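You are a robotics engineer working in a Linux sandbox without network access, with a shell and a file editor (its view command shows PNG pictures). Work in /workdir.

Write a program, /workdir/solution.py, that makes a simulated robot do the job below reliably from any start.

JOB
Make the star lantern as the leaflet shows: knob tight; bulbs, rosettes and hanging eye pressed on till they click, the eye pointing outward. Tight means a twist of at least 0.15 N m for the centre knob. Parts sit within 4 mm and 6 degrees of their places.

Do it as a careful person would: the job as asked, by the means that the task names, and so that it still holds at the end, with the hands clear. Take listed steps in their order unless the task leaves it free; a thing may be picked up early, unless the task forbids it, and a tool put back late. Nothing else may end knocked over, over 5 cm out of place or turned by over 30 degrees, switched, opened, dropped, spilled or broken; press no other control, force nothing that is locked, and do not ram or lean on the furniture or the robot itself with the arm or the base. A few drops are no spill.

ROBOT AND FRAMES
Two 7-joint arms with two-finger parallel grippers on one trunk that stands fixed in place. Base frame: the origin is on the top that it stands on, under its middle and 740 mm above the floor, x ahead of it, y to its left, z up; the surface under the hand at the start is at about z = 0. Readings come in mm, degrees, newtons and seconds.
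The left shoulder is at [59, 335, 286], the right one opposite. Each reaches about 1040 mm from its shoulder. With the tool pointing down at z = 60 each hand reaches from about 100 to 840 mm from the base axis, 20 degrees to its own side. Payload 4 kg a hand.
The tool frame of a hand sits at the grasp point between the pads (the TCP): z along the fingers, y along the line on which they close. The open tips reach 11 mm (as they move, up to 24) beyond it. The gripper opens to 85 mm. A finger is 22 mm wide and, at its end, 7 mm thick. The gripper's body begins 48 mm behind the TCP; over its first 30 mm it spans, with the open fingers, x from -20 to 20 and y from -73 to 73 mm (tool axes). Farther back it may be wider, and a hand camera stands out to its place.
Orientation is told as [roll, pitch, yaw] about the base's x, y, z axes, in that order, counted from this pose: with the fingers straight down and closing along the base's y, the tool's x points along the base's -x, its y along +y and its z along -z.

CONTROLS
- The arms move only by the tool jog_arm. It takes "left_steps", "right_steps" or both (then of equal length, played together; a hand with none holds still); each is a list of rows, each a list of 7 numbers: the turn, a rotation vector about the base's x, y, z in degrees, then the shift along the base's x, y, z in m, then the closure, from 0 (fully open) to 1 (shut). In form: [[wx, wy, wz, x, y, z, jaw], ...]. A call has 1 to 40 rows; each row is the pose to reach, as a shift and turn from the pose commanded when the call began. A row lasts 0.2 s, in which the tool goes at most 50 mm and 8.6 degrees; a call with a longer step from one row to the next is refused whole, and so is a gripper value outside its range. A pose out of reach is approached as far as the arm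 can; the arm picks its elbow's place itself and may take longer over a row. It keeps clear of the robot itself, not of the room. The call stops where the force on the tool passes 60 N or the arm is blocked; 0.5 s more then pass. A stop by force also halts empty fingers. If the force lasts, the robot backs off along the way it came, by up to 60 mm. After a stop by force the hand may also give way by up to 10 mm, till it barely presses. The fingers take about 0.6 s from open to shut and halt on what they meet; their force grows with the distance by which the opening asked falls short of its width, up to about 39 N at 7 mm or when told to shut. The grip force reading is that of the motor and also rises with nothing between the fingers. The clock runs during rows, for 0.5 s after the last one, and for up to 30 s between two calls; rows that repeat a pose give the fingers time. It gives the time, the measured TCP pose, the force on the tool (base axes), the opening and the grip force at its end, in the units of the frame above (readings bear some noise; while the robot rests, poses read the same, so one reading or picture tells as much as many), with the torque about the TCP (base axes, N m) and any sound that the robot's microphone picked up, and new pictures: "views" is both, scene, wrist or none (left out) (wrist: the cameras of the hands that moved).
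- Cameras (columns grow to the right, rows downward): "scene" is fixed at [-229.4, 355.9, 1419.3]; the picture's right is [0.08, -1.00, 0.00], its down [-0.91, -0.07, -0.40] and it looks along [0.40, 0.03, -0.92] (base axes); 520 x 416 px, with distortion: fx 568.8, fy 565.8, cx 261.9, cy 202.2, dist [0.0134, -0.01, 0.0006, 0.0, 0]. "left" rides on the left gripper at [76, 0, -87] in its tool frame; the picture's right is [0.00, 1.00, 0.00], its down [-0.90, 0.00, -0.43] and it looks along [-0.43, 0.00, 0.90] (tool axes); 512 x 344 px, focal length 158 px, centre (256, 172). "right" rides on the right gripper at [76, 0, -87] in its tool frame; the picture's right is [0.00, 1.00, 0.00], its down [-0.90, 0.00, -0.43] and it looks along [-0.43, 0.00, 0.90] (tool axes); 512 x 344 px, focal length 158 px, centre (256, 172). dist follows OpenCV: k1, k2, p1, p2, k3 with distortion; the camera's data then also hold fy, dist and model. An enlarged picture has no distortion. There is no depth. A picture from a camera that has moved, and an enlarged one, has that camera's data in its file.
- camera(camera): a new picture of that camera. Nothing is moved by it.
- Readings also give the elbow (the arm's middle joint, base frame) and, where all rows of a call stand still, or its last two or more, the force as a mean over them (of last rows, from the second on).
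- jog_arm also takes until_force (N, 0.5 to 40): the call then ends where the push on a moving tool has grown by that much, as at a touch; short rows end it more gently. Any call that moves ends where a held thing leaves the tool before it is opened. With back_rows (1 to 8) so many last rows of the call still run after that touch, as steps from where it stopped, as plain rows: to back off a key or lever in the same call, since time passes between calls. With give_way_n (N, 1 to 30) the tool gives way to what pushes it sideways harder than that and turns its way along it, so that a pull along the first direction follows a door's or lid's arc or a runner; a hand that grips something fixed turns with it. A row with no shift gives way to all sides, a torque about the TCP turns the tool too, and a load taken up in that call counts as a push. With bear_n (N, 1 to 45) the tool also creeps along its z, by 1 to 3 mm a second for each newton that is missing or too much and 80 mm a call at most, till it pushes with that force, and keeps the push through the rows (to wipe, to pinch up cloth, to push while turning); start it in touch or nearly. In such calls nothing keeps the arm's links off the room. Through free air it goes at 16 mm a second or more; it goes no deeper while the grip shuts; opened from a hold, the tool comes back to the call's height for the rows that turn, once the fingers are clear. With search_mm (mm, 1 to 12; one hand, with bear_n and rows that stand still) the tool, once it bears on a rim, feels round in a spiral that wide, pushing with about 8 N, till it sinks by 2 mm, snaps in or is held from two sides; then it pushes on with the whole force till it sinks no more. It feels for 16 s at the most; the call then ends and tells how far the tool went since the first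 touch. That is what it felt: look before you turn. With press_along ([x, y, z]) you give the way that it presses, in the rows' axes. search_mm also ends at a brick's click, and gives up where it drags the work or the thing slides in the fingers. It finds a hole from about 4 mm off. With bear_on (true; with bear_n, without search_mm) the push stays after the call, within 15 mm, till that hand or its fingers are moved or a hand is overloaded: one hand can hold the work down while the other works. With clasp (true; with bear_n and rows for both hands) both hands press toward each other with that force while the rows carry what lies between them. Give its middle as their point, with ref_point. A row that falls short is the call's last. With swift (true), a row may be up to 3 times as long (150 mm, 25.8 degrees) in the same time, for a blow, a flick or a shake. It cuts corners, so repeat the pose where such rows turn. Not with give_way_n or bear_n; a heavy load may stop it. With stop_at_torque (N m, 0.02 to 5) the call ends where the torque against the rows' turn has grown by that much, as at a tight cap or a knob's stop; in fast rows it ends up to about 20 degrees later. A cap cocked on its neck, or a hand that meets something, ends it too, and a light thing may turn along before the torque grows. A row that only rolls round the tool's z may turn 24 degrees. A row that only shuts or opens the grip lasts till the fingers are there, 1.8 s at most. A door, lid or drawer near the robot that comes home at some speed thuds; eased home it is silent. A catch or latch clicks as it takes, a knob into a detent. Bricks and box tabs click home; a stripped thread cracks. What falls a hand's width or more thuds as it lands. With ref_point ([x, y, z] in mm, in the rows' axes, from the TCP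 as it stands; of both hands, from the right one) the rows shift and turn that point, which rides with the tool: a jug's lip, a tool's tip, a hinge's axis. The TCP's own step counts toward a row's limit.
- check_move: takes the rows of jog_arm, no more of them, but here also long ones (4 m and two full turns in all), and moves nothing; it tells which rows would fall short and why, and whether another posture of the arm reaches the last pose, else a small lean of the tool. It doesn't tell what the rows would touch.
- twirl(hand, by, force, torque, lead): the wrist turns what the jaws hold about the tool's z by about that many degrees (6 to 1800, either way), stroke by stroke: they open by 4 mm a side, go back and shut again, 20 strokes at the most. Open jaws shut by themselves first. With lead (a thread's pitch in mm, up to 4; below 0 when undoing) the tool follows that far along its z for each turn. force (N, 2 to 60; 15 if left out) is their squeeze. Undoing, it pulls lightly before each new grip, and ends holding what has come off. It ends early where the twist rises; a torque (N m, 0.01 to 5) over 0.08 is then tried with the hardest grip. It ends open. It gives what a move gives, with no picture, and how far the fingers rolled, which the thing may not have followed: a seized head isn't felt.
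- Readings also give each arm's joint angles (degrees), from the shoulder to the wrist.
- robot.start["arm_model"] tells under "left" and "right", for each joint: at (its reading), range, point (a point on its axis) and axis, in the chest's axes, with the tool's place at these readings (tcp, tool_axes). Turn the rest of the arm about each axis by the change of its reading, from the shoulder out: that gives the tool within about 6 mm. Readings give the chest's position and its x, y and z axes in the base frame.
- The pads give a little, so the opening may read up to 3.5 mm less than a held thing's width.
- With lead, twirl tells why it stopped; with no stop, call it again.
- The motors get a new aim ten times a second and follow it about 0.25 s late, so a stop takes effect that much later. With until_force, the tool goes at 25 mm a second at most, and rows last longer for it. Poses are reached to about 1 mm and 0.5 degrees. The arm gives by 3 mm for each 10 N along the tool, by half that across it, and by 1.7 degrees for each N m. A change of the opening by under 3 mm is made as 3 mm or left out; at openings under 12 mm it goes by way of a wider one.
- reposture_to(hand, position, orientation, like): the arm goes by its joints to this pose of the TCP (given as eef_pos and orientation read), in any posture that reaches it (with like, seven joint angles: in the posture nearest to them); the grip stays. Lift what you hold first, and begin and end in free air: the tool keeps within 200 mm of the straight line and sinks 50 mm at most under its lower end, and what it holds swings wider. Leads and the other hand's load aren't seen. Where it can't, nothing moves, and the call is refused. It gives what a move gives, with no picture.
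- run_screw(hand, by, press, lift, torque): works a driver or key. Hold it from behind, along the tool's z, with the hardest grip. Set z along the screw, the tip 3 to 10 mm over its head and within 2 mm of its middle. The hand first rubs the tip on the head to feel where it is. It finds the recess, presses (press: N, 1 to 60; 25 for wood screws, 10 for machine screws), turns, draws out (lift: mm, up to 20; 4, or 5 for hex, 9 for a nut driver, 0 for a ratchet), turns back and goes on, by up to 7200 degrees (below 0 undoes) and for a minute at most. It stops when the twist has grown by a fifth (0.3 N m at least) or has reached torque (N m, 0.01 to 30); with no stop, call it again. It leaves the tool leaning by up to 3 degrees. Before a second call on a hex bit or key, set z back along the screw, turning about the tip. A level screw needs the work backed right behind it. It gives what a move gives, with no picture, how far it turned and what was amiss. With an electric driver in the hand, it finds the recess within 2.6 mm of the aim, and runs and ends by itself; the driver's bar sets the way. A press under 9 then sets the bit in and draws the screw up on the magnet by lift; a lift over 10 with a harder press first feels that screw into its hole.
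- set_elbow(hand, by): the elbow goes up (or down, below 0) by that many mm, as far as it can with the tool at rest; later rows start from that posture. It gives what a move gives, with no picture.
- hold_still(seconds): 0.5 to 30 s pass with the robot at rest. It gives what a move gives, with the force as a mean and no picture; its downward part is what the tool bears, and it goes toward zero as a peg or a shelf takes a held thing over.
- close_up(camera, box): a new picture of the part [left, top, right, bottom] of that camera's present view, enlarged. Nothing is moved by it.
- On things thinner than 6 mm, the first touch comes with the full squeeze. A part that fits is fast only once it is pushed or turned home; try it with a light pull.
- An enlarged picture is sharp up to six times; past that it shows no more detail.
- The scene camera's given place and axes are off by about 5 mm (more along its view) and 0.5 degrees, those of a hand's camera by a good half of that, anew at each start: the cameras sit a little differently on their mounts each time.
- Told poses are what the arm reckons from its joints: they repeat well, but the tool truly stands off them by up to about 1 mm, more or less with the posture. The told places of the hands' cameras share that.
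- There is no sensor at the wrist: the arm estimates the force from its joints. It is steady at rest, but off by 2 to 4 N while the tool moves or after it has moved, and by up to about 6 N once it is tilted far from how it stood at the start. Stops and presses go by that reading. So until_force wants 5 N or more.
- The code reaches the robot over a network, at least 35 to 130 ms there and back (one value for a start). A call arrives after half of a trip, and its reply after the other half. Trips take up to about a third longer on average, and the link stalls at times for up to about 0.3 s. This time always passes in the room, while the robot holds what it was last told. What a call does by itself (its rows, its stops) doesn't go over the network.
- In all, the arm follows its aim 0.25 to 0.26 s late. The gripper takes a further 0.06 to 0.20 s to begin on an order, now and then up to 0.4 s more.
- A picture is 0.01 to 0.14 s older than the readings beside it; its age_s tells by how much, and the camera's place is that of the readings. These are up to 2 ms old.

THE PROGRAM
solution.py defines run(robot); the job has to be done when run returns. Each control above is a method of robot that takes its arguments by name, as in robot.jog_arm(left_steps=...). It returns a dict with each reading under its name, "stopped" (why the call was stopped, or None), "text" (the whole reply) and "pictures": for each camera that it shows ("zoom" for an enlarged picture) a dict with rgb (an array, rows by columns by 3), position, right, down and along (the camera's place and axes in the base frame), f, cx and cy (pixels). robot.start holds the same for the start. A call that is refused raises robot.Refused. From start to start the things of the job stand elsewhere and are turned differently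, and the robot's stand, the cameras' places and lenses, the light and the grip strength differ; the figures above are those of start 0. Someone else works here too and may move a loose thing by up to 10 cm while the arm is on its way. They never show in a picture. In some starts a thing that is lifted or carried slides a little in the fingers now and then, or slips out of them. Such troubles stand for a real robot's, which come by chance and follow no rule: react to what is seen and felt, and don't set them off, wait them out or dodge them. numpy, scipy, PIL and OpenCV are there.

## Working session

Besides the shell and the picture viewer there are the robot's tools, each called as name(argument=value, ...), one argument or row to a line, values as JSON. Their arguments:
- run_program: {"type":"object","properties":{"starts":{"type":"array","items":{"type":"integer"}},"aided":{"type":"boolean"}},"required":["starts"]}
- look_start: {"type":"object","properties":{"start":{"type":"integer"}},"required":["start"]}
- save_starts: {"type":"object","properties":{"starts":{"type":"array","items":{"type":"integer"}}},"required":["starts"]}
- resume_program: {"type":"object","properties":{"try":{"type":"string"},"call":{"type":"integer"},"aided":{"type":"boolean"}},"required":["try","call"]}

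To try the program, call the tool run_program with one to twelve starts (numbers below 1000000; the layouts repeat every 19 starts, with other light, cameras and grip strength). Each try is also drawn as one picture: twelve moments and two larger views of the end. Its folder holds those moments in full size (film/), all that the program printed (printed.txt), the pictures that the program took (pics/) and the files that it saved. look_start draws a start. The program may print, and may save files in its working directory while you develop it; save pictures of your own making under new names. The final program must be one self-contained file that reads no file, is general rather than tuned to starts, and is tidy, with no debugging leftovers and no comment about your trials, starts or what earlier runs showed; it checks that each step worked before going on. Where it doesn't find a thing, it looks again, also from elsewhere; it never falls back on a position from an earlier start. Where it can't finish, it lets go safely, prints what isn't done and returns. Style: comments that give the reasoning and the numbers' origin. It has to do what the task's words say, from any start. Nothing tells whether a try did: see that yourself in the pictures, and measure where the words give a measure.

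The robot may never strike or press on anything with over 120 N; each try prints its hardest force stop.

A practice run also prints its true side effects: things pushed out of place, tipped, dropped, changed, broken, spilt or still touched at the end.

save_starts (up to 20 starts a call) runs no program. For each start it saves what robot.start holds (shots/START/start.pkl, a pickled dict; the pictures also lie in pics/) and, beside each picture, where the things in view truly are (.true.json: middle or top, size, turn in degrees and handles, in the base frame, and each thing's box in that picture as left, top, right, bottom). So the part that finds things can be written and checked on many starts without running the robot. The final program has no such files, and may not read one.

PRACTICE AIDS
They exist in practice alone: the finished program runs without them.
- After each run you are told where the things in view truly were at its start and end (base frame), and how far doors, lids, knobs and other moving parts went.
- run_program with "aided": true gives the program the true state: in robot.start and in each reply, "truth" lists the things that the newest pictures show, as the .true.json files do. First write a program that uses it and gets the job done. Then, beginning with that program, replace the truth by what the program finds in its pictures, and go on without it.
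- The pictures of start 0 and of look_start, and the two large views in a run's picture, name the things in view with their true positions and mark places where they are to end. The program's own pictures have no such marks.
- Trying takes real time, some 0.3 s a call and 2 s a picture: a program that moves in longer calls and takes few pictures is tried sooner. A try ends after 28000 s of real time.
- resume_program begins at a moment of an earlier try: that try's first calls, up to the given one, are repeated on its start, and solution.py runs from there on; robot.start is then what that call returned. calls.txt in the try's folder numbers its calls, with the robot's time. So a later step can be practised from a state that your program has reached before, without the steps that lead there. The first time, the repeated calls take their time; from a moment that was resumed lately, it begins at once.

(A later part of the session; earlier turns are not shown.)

```bash
cd /workdir && cat src/f_table.py src/g_parts.py src/h_plan.py
```

```text
# ---------------------------------------------------------------------------------------------
# The map of the table
# ---------------------------------------------------------------------------------------------

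class Table:
    """How high things stand on the table, on a grid whose first index runs along x."""

    CELL = 2.0
    CORNER = np.array([-100.0, -1000.0])
    # Heights are rounded up to these: fine where the lantern's layers lie, coarse above.
    LEVELS = np.array([8, 17, 21, 24, 30, 50, 75, 100, 125, 150, 180, 210, 240, 270, 900.0])
    # No loose part is higher than PART, and other small things stay under LOW. The highest things
    # on the table are the leaflets, tent cards whose fronts rise by SLOPE.
    PART, LOW, TALL, WALL, SLOPE = 24, 50, 270, 900, 1.82

    def __init__(self):
        cells = np.moveaxis(np.indices((550, 1050)), 0, -1)
        self.points = np.dstack([self.CORNER + cells * self.CELL, np.zeros(cells.shape[:2])])
        self.bare = np.zeros(cells.shape[:2], bool)
        self.foreign = np.zeros_like(self.bare)
        self.tall = np.zeros(self.bare.shape)
        self.distances = None
        self.stack([])

    def cell(self, points):
        cells = np.round((np.asarray(points)[..., :2] - self.CORNER) / self.CELL).astype(int)
        return tuple(np.moveaxis(np.clip(cells, 0, np.array(self.bare.shape) - 1), -1, 0))

    def disc(self, point, radius):
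        return np.hypot(self.points[..., 0] - point[0], self.points[..., 1] - point[1]) < radius

    def distance_to(self, cells):
        return cv2.distanceTransform((~cells).astype(np.uint8), cv2.DIST_L2, 5).clip(0, 1000) * self.CELL

    def flatten(self, view, steepest):
        """Each cell's pixel, and whether it is in sight within that angle from straight down."""
        in_camera = carry(view.inward, self.points)
        pixels = view.to_pixels(in_camera)
        blind = cv2.dilate(view.blind, np.ones((13, 13), np.uint8))
        return pixels, (self.disc(view.eye[:3, 3], view.eye[2, 3] * math.tan(math.radians(steepest)))
                        & (in_camera[..., 2] > 20) & (sample(blind, pixels) == 0)
                        & (pixels > 0).all(-1) & (pixels < np.array(view.size[::-1]) - 1).all(-1))

    def draw(self, views, frame, parts, posts):
        """Makes the map from views of all sides: a cell is bare if any of them shows the table there."""
        bare = self.disc(frame[:3, 3], 180)
        for view in views:
            pixels, seen = self.flatten(view, 62)
            bare |= seen & (sample(view.masks["table"].astype(np.uint8), pixels) > 0)
        patches, _ = ndimage.label(ndimage.binary_opening(ndimage.binary_closing(bare)))
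        self.bare = patches == patches[self.cell(frame[:3, 3])]
        rows, columns = (np.flatnonzero(self.bare.sum(axis) > 50) for axis in (1, 0))
        top = np.zeros_like(bare)
        top[rows[0] + 3:rows[-1] - 3, columns[0] + 3:columns[-1] - 3] = True
        self.foreign = ~self.bare
        for point, size in parts:
            self.foreign &= ~self.disc(point, size / 2 + 12)
        # What a disc of 45 mm fits into is no small thing, and may be tall and overhang by 20 mm.
        inside = self.distance_to(self.distance_to(~(top & self.foreign)) > 45)
        self.tall = np.where((inside < 65) | (self.distance_to(top) > 70), self.TALL, 0.0)
        self.slope_leaflet(inside < 45, frame)
        self.tall[rows[-1]:] = self.WALL
        for point in posts:
            self.tall[self.disc(point, 54)] = self.WALL

    def slope_leaflet(self, large, frame):
        """The large thing behind the frame is the leaflet; the hands need the room over its foot."""
        x, y = self.points[:, 0, 0], self.points[0, :, 1]
        fronts = x[(large & (x[:, None] > frame[0, 3])).argmax(0)]
        level = np.abs(fronts - np.median(fronts[np.abs(y - frame[1, 3]) < 100])) < 20
        level &= (np.abs(y - frame[1, 3]) < 300) & (fronts > frame[0, 3])
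        if level.sum() * self.CELL > 250:
            behind = x[:, None] - np.polyval(np.polyfit(y[level], fronts[level], 1), y)
            leaflet = ndimage.binary_dilation(level, iterations=35) & (behind > -30)
            self.tall[leaflet] = np.minimum(self.tall, self.SLOPE * np.maximum(behind + 3, 0))[leaflet]

    def renew(self, view, frame, ignored):
        """A view from close above replaces what was known; the bodies in `ignored` count as table."""
        pixels, seen = self.flatten(view, 40)
        margin = 2 * round(4 * view.f / view.eye[2, 3]) + 1
        skipped = cv2.dilate(view.silhouette(ignored), np.ones((margin, margin), np.uint8))
        self.bare[seen] = sample((~view.masks["solid"]).astype(np.uint8) | skipped, pixels)[seen] > 0
        self.bare |= self.disc(frame[:3, 3], 150)
        # The wooden things, frame and rack, are no higher than the parts.
        self.foreign &= self.distance_to(seen & (sample(view.masks["wood"].astype(np.uint8), pixels) > 0)) > 10

    def stack(self, bodies):
        """Works out the room round all that is on the map, and round these bodies."""
        heights = np.maximum(self.tall, ~self.bare * np.where(self.foreign, self.LOW, self.PART))
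        for corners in bodies:
            footprint = np.zeros(self.bare.shape, np.uint8)
            fill_hull(footprint, ((corners[:, :2] - self.CORNER) / self.CELL)[:, ::-1], 1)
            heights[footprint > 0] = np.maximum(heights[footprint > 0], corners[:, 2].max() - 0.3)
        self.distances = np.array([self.distance_to(heights > below) for below in (0, *self.LEVELS[:-1])])

    def intrusion(self, poses, balls):
        """0 if all balls have the gap they wish for, 1 if one touches something, more if it is inside."""
        centres = balls[:, :3] @ np.swapaxes(poses[..., :3, :3], -1, -2) + poses[..., None, :3, 3]
        beside = np.moveaxis(self.distances[(slice(None), *self.cell(centres))], 0, -1)
        gaps = np.hypot(beside, np.maximum(centres[..., 2:] - self.LEVELS, 0)).min(-1)
        # Only the finger tips are meant to come close to the table top.
        gaps = np.minimum(gaps, np.where(balls[:, 4] > 4, centres[..., 2], np.inf)) - balls[:, 3]
        return np.maximum(1 - gaps / balls[:, 4], 0).max(-1)

    def free_spots(self, radius):
        """Places 40 mm apart with bare table within that radius."""
        return self.points[::20, ::20][self.distances[0, ::20, ::20] > radius]


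# ---------------------------------------------------------------------------------------------
# The parts, and finding them in a picture
# ---------------------------------------------------------------------------------------------

@dataclass
class Pinch:
    point: tuple  # what the pads close on, from a level pose under the middle of the lying part
    yaw: float    # 0 to close across the part, 90 along it
    width: float  # of the part there
    depth: float  # how far the pads may reach below the point
    behind: bool = False  # the part is wider further along, so the tool mustn't lean over it


@dataclass(eq=False)
class Kind:
    name: str
    shape: list        # in its colours
    lying: np.ndarray  # its pose on the table, from a level pose under its middle
    size: float        # across, on the table
    turns: int         # in how many ways it is the same, turned about its own z
    pinches: list      # it is set in with the first; the others get it out of a tight place
    mouth: float       # how high over its seat it first meets socket, post or peg
    rest: float        # how high over its seat it rests before it is pressed or screwed home
    lean: float = 36   # how far the tool may lean while it is set in

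    @property
    def upright(self):
        return self.lying[2, 2] > 0.5

    @property
    def solid(self):
        """The shape as seen against the bare table; only a bulb's two ends need their colours."""
        return dyed("solid", bodies_of(self.shape)) if self.upright else self.shape

    def middle(self, pose):
        return carry(pose, np.mean([f(np.vstack(bodies_of(self.shape)), 0) for f in (np.min, np.max)], 0))

    def variants(self, pose):
        return np.array([pose @ turn(z=360 * k / self.turns) for k in range(self.turns)])

    def grips(self, pinch):
        """Tool poses in the part's frame. A leaning pad dips a corner, which is put at the pinch's depth."""
        grips = []
        for lean in (0, 20, -20, 35, -35) if self.upright else (0, 20, -20, 35, -35, 55):
            sine, cosine = abs(math.sin(math.radians(lean))), math.cos(math.radians(lean))
            from_side = min(11.0, 0.7 * pinch.depth / max(sine, 1e-6))
            from_tip = (pinch.depth - from_side * sine) / cosine
            on_pad = shift(math.copysign(11 - from_side, -lean), 0, tip_reach(pinch.width) - from_tip)
            grips += [tool_at(pinch.point, pinch.yaw + yaw, lean) @ inverse(on_pad) for yaw in (0, 180)]
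        return inverse(self.lying) @ np.array([grip for grip in grips if not pinch.behind or grip[0, 2] > -0.1])


def star_point(colour):
    handle = [Pinch((6, 0, 16), 0, 12, 5.5), Pinch((14.5, 0, 16), 90, 43, 5.5)]
    return Kind(colour + " point", dyed(colour, POINT), shift(x=-21), 136, 1, handle, 12.9, 0)


YELLOW_POINT, RED_POINT, GREEN_POINT = (star_point(colour) for colour in ("yellow", "red", "green"))
# A bulb lies on its side and has to stand: the tool leans one way to take it, the other to set it in.
BULB = Kind("bulb", dyed("green", STEM) + dyed("white", GLASS), shift(-5, 0, 8.5) @ turn(y=90), 37, 24,
            [Pinch((8.5, 0, 8.5), 0, 16.9, 7), Pinch((-17.5, 0, 7.5), 0, 7.7, 6, behind=True),
             Pinch((0, 0, 8), 90, 36.2, 6.5)], 13.0, 1.2, lean=56)
CENTRE_FLOWER = Kind("flower", dyed("pink", FLOWER), shift(), 75, 10, [Pinch((0, 0, 9.5), 0, 37, 4.2)], 27.0, 0)
# The wrist can only screw the knob on with the tool in line with the post.
CENTRE_KNOB = Kind("knob", dyed("gold", KNOB), shift(), 27, 24, [Pinch((0, 0, 7), 0, 26.9, 4.5)], 14.0, 6.7, lean=5)
WHITE_ROSETTE = Kind("rosette", dyed("white", ROSETTE), shift(), 39, 24, [Pinch((0, 0, 8), 0, 38, 5.7)], 9.1, 1.1)
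HANGING_EYE = Kind("eye", dyed("blue", EYE), shift(x=-12), 43, 1,
                   [Pinch((-15, 0, 8), 0, 18.1, 5.8), Pinch((0, 0, 4.5), 90, 42.4, 3.3)], 9.1, 1.1)

# The leaflet's steps: each part with its seat on the frame. The flower shows a notch to the yellow point.
STEPS = [(kind, turn(z=angle) @ shift(60.8, 0, 7.9)) for kind, angle in
         [(YELLOW_POINT, 0), (RED_POINT, 72), (RED_POINT, -72), (GREEN_POINT, 144), (GREEN_POINT, -144)]]
STEPS += [(BULB, turn(z=angle) @ shift(60.8, 0, 20.8)) for angle in (0, 72, -72, 144, -144)]
STEPS += [(CENTRE_FLOWER, turn(z=18) @ shift(z=16.7)), (CENTRE_KNOB, shift(z=30))]
STEPS += [(WHITE_ROSETTE, turn(z=angle) @ shift(148, 0, 7.9)) for angle in (36, -36, 108, -108, 180)]
STEPS += [(HANGING_EYE, shift(167.2, 0, 7.7))]
KINDS = list(dict.fromkeys(kind for kind, _ in STEPS))


def locate(view, kind, point, radius):
    """The part's pose near that point of the table, whichever way it is turned, and the match's score."""
    headings = np.arange(0, 360 / kind.turns if kind.upright else 360, 15)
    return match(view, kind.solid, [flat_pose(*point[:2], yaw) @ kind.lying for yaw in headings], radius)


def sightings(view, kind):
    """The middles and scores of the picture's patches that have the part's size, shape and colour."""
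    lying = moved(kind.lying, kind.shape)
    places = []
    # Gloss breaks up a patch of colour, and a solid patch merges with a neighbour's: try both sorts.
    for colour in dict.fromkeys(colour for colour, _ in [*dyed("solid", [None]), *lying]):
        bodies = [corners for own, corners in lying if colour in (own, "solid")]
        patches = ndimage.binary_closing(view.masks[colour] & (view.blind == 0)).astype(np.uint8)
        _, labels, stats, middles = cv2.connectedComponentsWithStats(patches)
        for label in np.flatnonzero(stats[1:, cv2.CC_STAT_AREA] >= 8) + 1:
            point = view.at_height(middles[label], 8)
            if length(point[:2] - view.eye[:2, 3]) > 1.5 * view.eye[2, 3]:
                continue
            due = view.silhouette(corners + [*point[:2], 0] for corners in bodies).sum()
            if (0.2 * due < stats[label, cv2.CC_STAT_AREA] < 1.6 * due
                    and any(view.masks[own][labels == label].any() for own in dict(lying))
                    and all(length(point - other) > kind.size / 4 for other in places)):
                places.append(point)
    found = []
    for point in places:
        pose, score = locate(view, kind, point, kind.size / 2.5)
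        inside = view.silhouette(bodies_of(moved(pose, kind.shape))) > 0
        # Holes, gilt and gloss leave about half of a part's face in its colour.
        if score > 0.25 and view.masks[kind.shape[-1][0]][inside].sum() > 0.3 * inside.sum():
            found.append((kind.middle(pose), score))
    return found


# ---------------------------------------------------------------------------------------------
# Choosing hand, grip and way
# ---------------------------------------------------------------------------------------------

# The fingers come down this much wider than a part, and let go of it by as much.
SPREAD = 9.0
# Setting a part down and taking it anew costs as much as a pose halfway to the arm's limits.
RELAY_COST = 1.4


@dataclass
class Plan:
    cost: float
    hand: Hand
    start: np.ndarray  # the part on the table; of a round part, the turn that suits the hand
    pinch: Pinch
    grip: np.ndarray   # the tool in the part's frame
    goal: np.ndarray   # the part on its seat, or on the spot from which it is taken anew
    direct: bool


def lean_of(poses):
    return np.degrees(np.arccos(np.clip(-poses[..., 2, 2], -1, 1)))


def effort(table, hand, poses, balls):
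    """The cost of tool poses: 0 if easy and clear, 4 at the limit of the arm or of the room."""
    cost = sum(bad + 3 * bad ** 2 for bad in (hand.strain(poses), table.intrusion(poses, balls)))
    for pose in hand.shunned:
        near = np.linalg.norm(poses[..., :3, 3] - pose[:3, 3], axis=-1) < 80
        cost = cost + 20 * (near & ((poses[..., :3, :3] * pose[:3, :3]).sum((-1, -2)) > 2.9))
    return cost


def grip_costs(table, hand, poses, grips, width):
    """The cost of each grip (last index) with the part at each of the poses."""
    tools = poses[..., None, :, :] @ grips
    return effort(table, hand, tools, hand_balls(width + SPREAD)) + (lean_of(tools) / 100) ** 2


def spots_for(table, kind, near):
    """Poses in which the part could be laid on the table; the index runs over spots, then headings."""
    spots = table.free_spots(kind.size / 2 + 30)
    # Well out from the robot's posts, and well short of the leaflets.
    spots = spots[(spots[:, 0] > 180) & (spots[:, 0] < 600)]
    spots = spots[np.argsort(np.linalg.norm(spots[:, :2] - near[:2], axis=1))][:120:2]
    turned = np.array([turn(z=yaw) @ kind.lying for yaw in range(0, 360, 30)])
    return np.array([shift(*spot) @ turned for spot in spots]).reshape(-1, len(turned), 4, 4)


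def choose_plan(table, hands, kind, pose, seat):
    """The cheapest way to bring the part from its pose to its seat, if need be by way of a free spot."""
    def costs(hand, poses, pinch=kind.pinches[0]):
        return grip_costs(table, hand, poses, kind.grips(pinch), pinch.width)

    def cheapest(hand, pinch, goals, ending, direct):
        # Other things being equal, the hand that is out keeps working.
        taking = costs(hand, starts, pinch) + 0.15 * hand.parked
        total = taking.min(0) + ending
        best = np.unravel_index(total.argmin(), total.shape)
        return Plan(total[best], hand, starts[taking[:, best[-1]].argmin()], pinch, kind.grips(pinch)[best[-1]],
                    goals[best[:-1]], direct)

    starts, seats = kind.variants(pose) if kind.upright else pose[None], kind.variants(seat)
    lean = lean_of(seats[:, None] @ kind.grips(kind.pinches[0]))
    setting = {hand: costs(hand, seats) + (lean / 110) ** 2 + 99 * (lean > kind.lean) for hand in hands}
    plans = [cheapest(hand, kind.pinches[0], seats, setting[hand], True) for hand in hands]
    spots = spots_for(table, kind, (pose[:3, 3] + seat[:3, 3]) / 2)
    if min(plan.cost for plan in plans) > RELAY_COST and len(spots):
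        onward = np.min([(costs(hand, spots) + setting[hand].min(0)).min(-1) for hand in hands], 0)
        if len(starts) > 1:
            # A round part can be taken anew in any turn.
            onward[:] = onward.min(1, keepdims=True)
        onward += RELAY_COST + np.linspace(0, 0.3, len(spots))[:, None]
        plans += [cheapest(hand, pinch, spots, costs(hand, spots, pinch) + onward[..., None] + 0.6 * number, False)
                  for hand in hands for number, pinch in enumerate(kind.pinches)]
    return min(plans, key=lambda plan: plan.cost)


def viewpoints(hand, point, distance, lean):
    """Tool poses, one every 30 degrees round, with the point in the middle of the camera's picture."""
    tools = [tool_at((0, 0, 0), yaw, lean) for yaw in range(0, 360, 30)]
    return np.array([shift(*point - carry(tool @ hand.camera, [0, 0, distance])) @ tool for tool in tools])
```

```bash
cd /workdir && cat src/i_work.py src/j_job.py
```

```text
# ---------------------------------------------------------------------------------------------
# Moving about and keeping track of things
# ---------------------------------------------------------------------------------------------

# Camera stations as bearing, distance and twist from a shoulder. Between them they see round the
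# fingers and the robot's posts. The first is out of the other arm's way, and the idle hand waits there.
STATIONS = [(55, 390, 0), (20, 390, 75), (20, 390, -100), (-30, 400, 0)]
CLOSER_STATIONS = [(25, 560, 0), (-10, 520, 60), (-10, 480, -90), (-45, 520, 0), (-45, 360, -90), (30, 330, 90)]


@dataclass
class Load:
    hand: Hand
    kind: Kind
    pinch: Pinch
    width: float      # the opening as it read when the fingers had closed
    held: np.ndarray  # the part in the tool's frame

    @property
    def lost(self):
        return abs(self.hand.width - self.width) > 3

    @property
    def pose(self):
        return self.hand.pose @ self.held

    @property
    def bodies(self):
        return bodies_of(moved(self.pose, self.kind.shape))


class Workplace:
    """The two hands and what is known of the table, the frame and the loose parts."""

    def __init__(self, robot):
        self.robot = robot
        self.hands = [Hand(robot, "left"), Hand(robot, "right")]
        self.table = Table()
        self.frame = None
        self.mounted = []
        self.loose = {kind: [] for kind in KINDS}
        self.load = None

    def lantern(self):
        """The frame with all that is on it so far."""
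        parts = [carry(seat, body) for kind, seat in self.mounted for body in bodies_of(kind.shape)]
        return [("red", TAB), *dyed("solid", WHEEL + STUDS + parts)]

    def restack(self):
        self.table.stack(bodies_of(moved(levelled(self.frame), self.lantern())))

    def is_mounted(self, kind, point):
        return any(own is kind and length(kind.middle(self.frame @ seat) - point) < 25 for own, seat in self.mounted)

    def check_load(self):
        if self.load and self.load.lost:
            raise Setback("it slipped out of the fingers")

    def check_move(self, reply):
        self.check_load()
        if reply["stopped"]:
            raise Setback("the arm was stopped on its way")

    def swing_over(self, hand, goal, joints):
        """Goes straight up, then by the joints to above the goal, as low as is safely clear of everything."""
        balls = hand_balls(hand.width)
        if self.load and self.load.hand is hand:
            corners = carry(self.load.held, np.vstack(bodies_of(self.load.kind.shape)))
            balls = np.vstack([balls, [(*corner, 0, 10) for corner in corners[::len(corners) // 30 + 1]]])
        # In legs of up to 90 degrees the arm takes the straight way through its joints, which is known.
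        legs = math.ceil(np.abs(joints - hand.joints).max() / 90 + 0.01)
        postures = np.linspace(hand.joints, joints, 8 * legs + 1)
        way = np.array([hand.pose_at(posture) for posture in postures])
        way[[0, -1]] = hand.aim, goal
        way[:, 2, 3] -= np.linspace(hand.aim[2, 3], goal[2, 3], len(way))
        dip = (balls[:, 3] - way[:, 2, :3] @ balls[:, :3].T - way[:, 2, 3:]).max()
        lowest = max(hand.aim[2, 3], goal[2, 3], Table.LOW + 10 + dip)
        way = min((shift(z=lowest + rise) @ way for rise in (0, 40, 80, 130, 180, 240)),
                  key=lambda way: effort(self.table, hand, way, balls).max() + way[0, 2, 3] / 200)
        hand.parked = False
        if way[0, 2, 3] > hand.aim[2, 3] + 2:
            self.check_move(hand.move(way[0], step=30))
        for pose, posture in zip(way[8::8], postures[8::8]):
            self.check_move(hand.swing_to(pose, posture))

    def reach(self, hand, goal, opening):
        postures, strains = hand.postures(goal)
        for joints in postures[strains.argsort()[:3]]:
            try:
                self.swing_over(hand, goal, joints)
            except self.robot.Refused:
                continue
            if opening:
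                hand.set_opening(opening)
            self.check_move(hand.move(goal, step=30, rest=1))
            if length(hand.pose[:3, 3] - goal[:3, 3]) < 4:
                return
        hand.shunned.append(goal)
        raise Setback("the arm couldn't reach")

    def park(self, hand):
        if not hand.parked:
            self.reach(hand, hand.station(*STATIONS[0]), FULL_OPENING)
            hand.parked = True

    def travel(self, hand, goal, opening=None):
        """Brings the hand to the goal, and the other out of its way."""
        for other in self.hands:
            if other is not hand:
                self.park(other)
        self.reach(hand, goal, opening)

    def go_over(self, point, distance, hands, avoid=None):
        """Brings a camera over the point, with another turn than the pose `avoid`. Gives its hand."""
        choices = []
        for hand in hands:
            for lean in (CAMERA_LEAN, 5, 45):
                poses = viewpoints(hand, point, distance, lean)
                cost = effort(self.table, hand, poses, hand_balls(FULL_OPENING))
                # The hand that can reach down there is likely to be the one that takes the part.
                cost += abs(lean - CAMERA_LEAN) / 50 + 0.5 * hand.parked
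                cost += 0.7 * min(hand.strain(viewpoints(hand, point, 130, 0)).min(), 1)
                if avoid is not None:
                    cost += 3 * ((poses[:, :3, :3] * avoid[:3, :3]).sum((1, 2)) > 1.5)
                choices.append((cost.min(), hand, poses[cost.argmin()]))
        _, hand, pose = min(choices, key=lambda choice: choice[0])
        self.travel(hand, pose, None if self.load else FULL_OPENING)
        return hand

    def look_from(self, stations, height):
        """Views from those of the stations that have room for the hand."""
        views = []
        for hand in sorted(self.hands, key=lambda hand: hand.parked):
            for station in stations:
                goal = hand.station(*station, height)
                if effort(self.table, hand, goal, hand_balls(FULL_OPENING)) < 2:
                    self.travel(hand, goal, FULL_OPENING)
                    views.append(hand.look())
        return views

    def first_survey(self):
        """Maps the table from above all that may stand on it."""
        views = self.look_from(STATIONS, 290)
        self.frame, score = max((match(view, dyed("wood", WHEEL), [flat_pose(*view.eye[:2, 3], yaw)
                                                                   for yaw in range(0, 72, 9)], 500)
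                                 for view in views), key=lambda found: found[1])
        if score < 0.35:
            raise Setback("the frame isn't in sight")
        parts = [(point, kind.size) for kind in KINDS for point in self.note_sightings(kind, views)]
        self.table.draw(views, self.frame, parts, [np.zeros(3), *(hand.shoulder for hand in self.hands)])
        self.restack()

    def note_sightings(self, kind, views):
        """Lists the likeliest places of such parts, two more than there are. Gives those without the two."""
        places = []
        for point, _ in sorted((seen for view in views for seen in sightings(view, kind)), key=lambda seen: -seen[1]):
            if not self.is_mounted(kind, point) and all(length(point - other) > kind.size / 2 for other in places):
                places.append(point)
        missing = sum(own is kind for own, _ in STEPS[len(self.mounted):])
        self.loose[kind] = places[:missing + 2]
        return places[:missing]

    def fit_frame(self, hand):
        """Measures the frame from where the hand is; False if it isn't where it was.

        Its height and tilt are fitted too: that takes up the arm's own errors in this posture.
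        """
        view = hand.look(hidden=self.load.bodies if self.load else ())
        guess = levelled(self.frame)
        pose, share = fit_pose(view, self.lantern(), guess, guess, (8, 8, 1.5, 0.4, 0.4, 4), (10, 5, 2.5, 1.2, 1))
        if share > 0.45:
            self.frame = pose
        return share > 0.45

    def find_frame(self, hands, headings=range(-30, 31, 6)):
        """Seeks the frame from above, within reach of someone's push from where it last was."""
        last = None
        for _ in range(3):
            hand = self.go_over(self.frame[:3, 3], 330, hands, last)
            view = hand.look(hidden=self.load.bodies if self.load else ())
            guesses = [levelled(self.frame) @ turn(z=yaw) for yaw in headings]
            self.frame, _ = match(view, self.lantern(), guesses, 140)
            if self.fit_frame(hand):
                self.table.renew(view, self.frame, bodies_of(moved(self.frame, self.lantern())))
                return self.restack()
            last = hand.pose
        raise Setback("the frame isn't in sight")

    def calibrate(self, hand):
        """Finds how the camera sits on the hand: seen from several sides, the frame must stay in one place."""
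        line = self.frame[:3, 3] - hand.shoulder * [1, 1, 0]
        point = self.frame[:3, 3] + unit(line) * (np.clip(length(line), 380, 560) - length(line))
        goals = []
        for lean in (45, 0):
            poses = viewpoints(hand, point, 240, lean)
            poses = poses[effort(self.table, hand, poses, hand_balls(FULL_OPENING)) < 0.35]
            poses = poses[np.argsort(hand.postures(poses)[0][:, 0, 6] * (1 if lean else -1))]
            goals += list(poses[[0, len(poses) // 2, -1]]) if len(poses) > 2 else []
        views = []
        for goal in goals:
            self.travel(hand, goal)
            views.append(hand.look())
        if len(views) > 3:
            frame = levelled(self.frame)
            # The mounts are told to be off by about 3 mm and 0.3 degrees.
            x, share = fit_outlines(
                views, self.lantern(),
                lambda x: [inverse(view.told @ nudge(x[3:])) @ frame @ flat_pose(*x[:3]) for view in views],
                (8, 8, 4, 3, 3, 3, 0.4, 0.4, 0.4), (10, 6, 4, 2, 1, 1))
            if share < 0.45:
                raise Setback("the frame has moved")
            hand.mount, self.frame = nudge(x[3:]), frame @ flat_pose(*x[:3])

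    def measure_lying(self, view, kind, guess):
        """The exact pose of a part that lies on the table close to the guess, or None."""
        pivot = shift(*kind.middle(guess))
        pose, share = fit_pose(view, kind.solid, guess, pivot, (6, 6, 0.01, 0.01, 0.01, 10), (7, 4, 2, 1.5))
        return pose if share > 0.5 else None

    def inspect(self, kind, point):
        """The pose of the part at or, if it has been moved, near that point; None if there is none."""
        last = None
        for _ in range(2):
            hand = self.go_over(point, 260, self.hands, last)
            whole, last = hand.look(), hand.pose
            others = [place for place, _ in sorted(sightings(whole, kind), key=lambda seen: -seen[1])
                      if 15 < length(place - point) < 150 and not self.is_mounted(kind, place)]
            for place in [point, *others[:3]]:
                view = hand.look(place, kind.size + 70)
                guess, score = locate(view, kind, place, 20)
                pose = self.measure_lying(view, kind, guess) if score > 0.55 else None
                if pose is not None:
                    bodies = bodies_of(moved(pose, kind.shape) + moved(self.frame, self.lantern()))
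                    self.table.renew(whole, self.frame, bodies)
                    self.restack()
                    return pose
        return None

    def find(self, kind):
        """The pose of a loose part of that kind."""
        for search in range(3):
            if search:
                self.note_sightings(kind, self.look_from(*[(STATIONS, 290), (CLOSER_STATIONS, 170)][search - 1]))
            while self.loose[kind]:
                place = self.loose[kind].pop(0)
                # What seems to lie in a tall thing is a picture on a leaflet, or a part of the robot.
                pose = self.inspect(kind, place) if self.table.tall[self.table.cell(place)] < 30 else None
                if pose is not None:
                    middle = kind.middle(pose)
                    self.loose[kind] = [middle] + [place for place in self.loose[kind] if length(place - middle) > 15]
                    return pose
        raise Setback("it isn't in sight")


# ---------------------------------------------------------------------------------------------
# The job
# ---------------------------------------------------------------------------------------------

class Job(Workplace):
    def take(self, kind, plan):
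        hand, pinch = plan.hand, plan.pinch
        self.travel(hand, shift(z=30) @ plan.start @ plan.grip, pinch.width + SPREAD)
        pose = self.measure_lying(hand.look(kind.middle(plan.start), kind.size + 30), kind, plan.start)
        if pose is None:
            raise Setback("it has been moved")
        goal = pose @ plan.grip
        hand.move(shift(z=22) @ goal, rest=1)
        hand.move(goal, step=5, rest=1, until_force=8)
        if hand.pose[2, 3] > goal[2, 3] + 2.5:
            hand.shunned.append(goal)
            raise Setback("the fingers came down on something")
        hand.open_to(0)
        # The pads give, so the opening reads up to 3.5 mm less than the part's width.
        if not -4.5 < hand.width - pinch.width < 1.5:
            hand.open_to(pinch.width + SPREAD)
            raise Setback("the fingers missed it")
        # The fingers push it to their middle.
        held = inverse(hand.pose) @ pose
        off_middle = carry(held @ inverse(kind.lying), pinch.point)[1]
        self.load = Load(hand, kind, pinch, hand.width, shift(y=-off_middle) @ held)
        self.check_move(hand.move(shift(z=35) @ hand.aim, step=12, rest=1))
        self.measure_load(kind.solid)

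    def measure_load(self, shape):
        """Measures how the part sits in the fingers."""
        hand, kind, pinch = self.load.hand, self.load.kind, self.load.pinch
        view = hand.look(kind.middle(self.load.pose), kind.size + 25)
        pivot = hand.pose @ shift(z=tip_reach(pinch.width) - pinch.depth)
        pose, share = fit_pose(view, shape, self.load.pose, pivot, (2, 1, 0.5, 0.5, 2, 3), (4, 2, 1.2, 1))
        if share > 0.4:
            self.load.held = inverse(hand.pose) @ pose
        return share > 0.4

    def let_go(self):
        hand, pinch, self.load = self.load.hand, self.load.pinch, None
        hand.open_to(pinch.width + SPREAD)
        hand.move(shift(z=35) @ hand.aim, step=12, rest=1)

    def put_down(self, spot):
        hand, kind = self.load.hand, self.load.kind
        goal = spot @ inverse(self.load.held)
        self.travel(hand, shift(z=8) @ goal)
        hand.move(shift(z=-3) @ goal, step=2, until_force=6)
        self.loose[kind][:1] = [kind.middle(spot)]
        self.let_go()

    def height_over(self, seat):
        return (inverse(self.frame @ seat) @ self.load.pose)[2, 3]

    def insert(self, seat):
        """Brings the load over its socket, post or peg and lowers it till it rests."""
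        hand, kind = self.load.hand, self.load.kind

        def tool(height):
            return self.frame @ shift(z=height) @ seat @ inverse(self.load.held)

        for _ in range(3):
            self.travel(hand, tool(kind.mouth + 20))
            if not self.fit_frame(hand):
                self.find_frame([hand])
                continue
            behind = dyed(None, bodies_of(moved(inverse(self.load.pose) @ self.frame, self.lantern())))
            self.measure_load(behind + kind.solid if kind.size > 100 else kind.shape)
            hand.move(tool(kind.mouth + 4), step=8, rest=1)
            hand.clicked = False
            hand.move(tool(kind.rest - 3), step=1.5, until_force=6)
            # Feeling round for the hole drags the frame along if the part is already in it.
            for _ in range(2):
                self.check_load()
                if self.height_over(seat) > kind.rest + 3:
                    hand.press(7, rows=2, search_mm=4)
            if self.height_over(seat) <= kind.rest + 3:
                return
        raise Setback("it wouldn't go on")

    def press_home(self, hand, seat):
        """Presses ever harder till it clicks, or till the part slides in the fingers."""
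        for force in (14, 19, 24, 29):
            if not hand.clicked and self.height_over(seat) > -2.5:
                hand.press(force)
        return hand.clicked

    def press_on_top(self, kind, seat):
        """Presses with the shut finger tips, for a part that slid in the fingers before it clicked."""
        top = [0, 0, np.vstack(bodies_of(kind.shape))[:, 2].max()]
        tools = np.array([tool_at(top, yaw, lean) @ shift(z=-tip_reach(0))
                          for lean in (0, 20, -20) for yaw in range(0, 360, 30)])
        costs = [effort(self.table, hand, self.frame @ seat @ tools, hand_balls(0)) + lean_of(tools) / 40
                 + 0.3 * hand.parked for hand in self.hands]
        hand, tool = self.hands[np.argmin(np.min(costs, 1))], tools[np.argmin(np.min(costs, 0))]
        self.travel(hand, self.frame @ seat @ shift(z=25) @ tool, 0.01)
        if not self.fit_frame(hand):
            raise Setback("the frame has moved")
        hand.move(self.frame @ seat @ shift(z=10) @ tool, step=8, rest=1)
        hand.clicked = False
        hand.move(self.frame @ seat @ shift(z=-3) @ tool, step=1.5, until_force=6)
        for force in (20, 28, 36):
            if not hand.clicked:
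                hand.press(force)
        hand.move(shift(z=35) @ hand.aim, step=12, rest=1)
        return hand.clicked

    def screw_tight(self, hand):
        """Runs the knob down its thread, then tightens it while pressing the frame on the table."""
        rolled = 0
        while rolled < 12 * 360:
            reply = hand.note(self.robot.twirl(hand=hand.side, by=360 if rolled else 1800, lead=1.0, torque=0.15))
            hand.resync()
            rolled += max(reply["fingers rolled"], 120)
            if not reply["stopped"]:
                continue
            hand.open_to(0)
            hand.press(12, rows=2)
            if all(hand.move(hand.aim @ turn(z=angle), swing=2, bear_n=12, stop_at_torque=0.25)["stopped"]
                   for angle in (50, 16)):
                return
        raise Setback("it wouldn't get tight")

    def check_seated(self, hand, kind, seat):
        self.fit_frame(hand)
        due = self.frame @ seat
        behind = dyed(None, bodies_of(moved(inverse(seat), self.lantern())))
        view = hand.look(kind.middle(due), kind.size + 25)
        pose, share = fit_pose(view, behind + kind.solid if kind.size > 100 else kind.shape, due, due,
                               (1, 1, 2, 2, 2, 3), (4, 2, 1.2, 1))

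    def mount(self, kind, seat):
        for _ in range(3):
            pose = self.find(kind)
            plan = choose_plan(self.table, self.hands, kind, pose, levelled(self.frame) @ seat)
            self.take(kind, plan)
            if plan.direct:
                break
            self.put_down(plan.goal)
        else:
            raise Setback("no grip suits it")
        seat = inverse(levelled(self.frame)) @ plan.goal
        self.insert(seat)
        home = True
        if kind is CENTRE_KNOB:
            self.screw_tight(plan.hand)
        elif kind.rest > 0:
            home = self.press_home(plan.hand, seat)
        self.let_go()
        self.loose[kind].pop(0)
        self.check_seated(plan.hand, kind, seat)
        if not home and not self.press_on_top(kind, seat):
            print(f"{kind.name}: no click")
        self.mounted.append((kind, seat))
        for hand in self.hands:
            hand.shunned.clear()
        self.restack()

    def recover(self):
        """After a setback: lays down what is still held, and notes where to look for what isn't."""
        if not self.load:
            return
        hand, kind = self.load.hand, self.load.kind
        if self.load.lost:
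            self.loose[kind][:1] = [kind.middle(self.load.pose) * [1, 1, 0] + [0, 0, 8]]
            self.load = None
            return
        spots = spots_for(self.table, kind, self.load.pose[:3, 3])
        costs = grip_costs(self.table, hand, spots, inverse(self.load.held)[None], self.load.pinch.width)[..., 0]
        costs += np.linspace(0, 0.5, len(spots))[:, None]
        self.put_down(spots[np.unravel_index(costs.argmin(), costs.shape)])

    def persist(self, what, step, *arguments):
        """Tries the step until it works; False if it doesn't."""
        for _ in range(6):
            try:
                self.recover()
                step(*arguments)
                return True
            except Setback as setback:
                print(f"{what}: {setback}")
        return False

    def prepare(self):
        self.first_survey()
        self.find_frame(self.hands, range(0, 360, 6))
        for hand in sorted(self.hands, key=lambda hand: hand.parked):
            self.calibrate(hand)

    def build(self):
        if self.persist("frame", self.prepare):
            for kind, seat in STEPS[len(self.mounted):]:
                if not self.persist(kind.name, self.mount, kind, seat):
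                    break
        for hand in sorted(self.hands, key=lambda hand: hand.parked):
            self.persist("hands clear", self.park, hand)
        if len(self.mounted) < len(STEPS):
            print("Not done:", ", ".join(kind.name for kind, _ in STEPS[len(self.mounted):]))


def run(robot):
    Job(robot).build()
```

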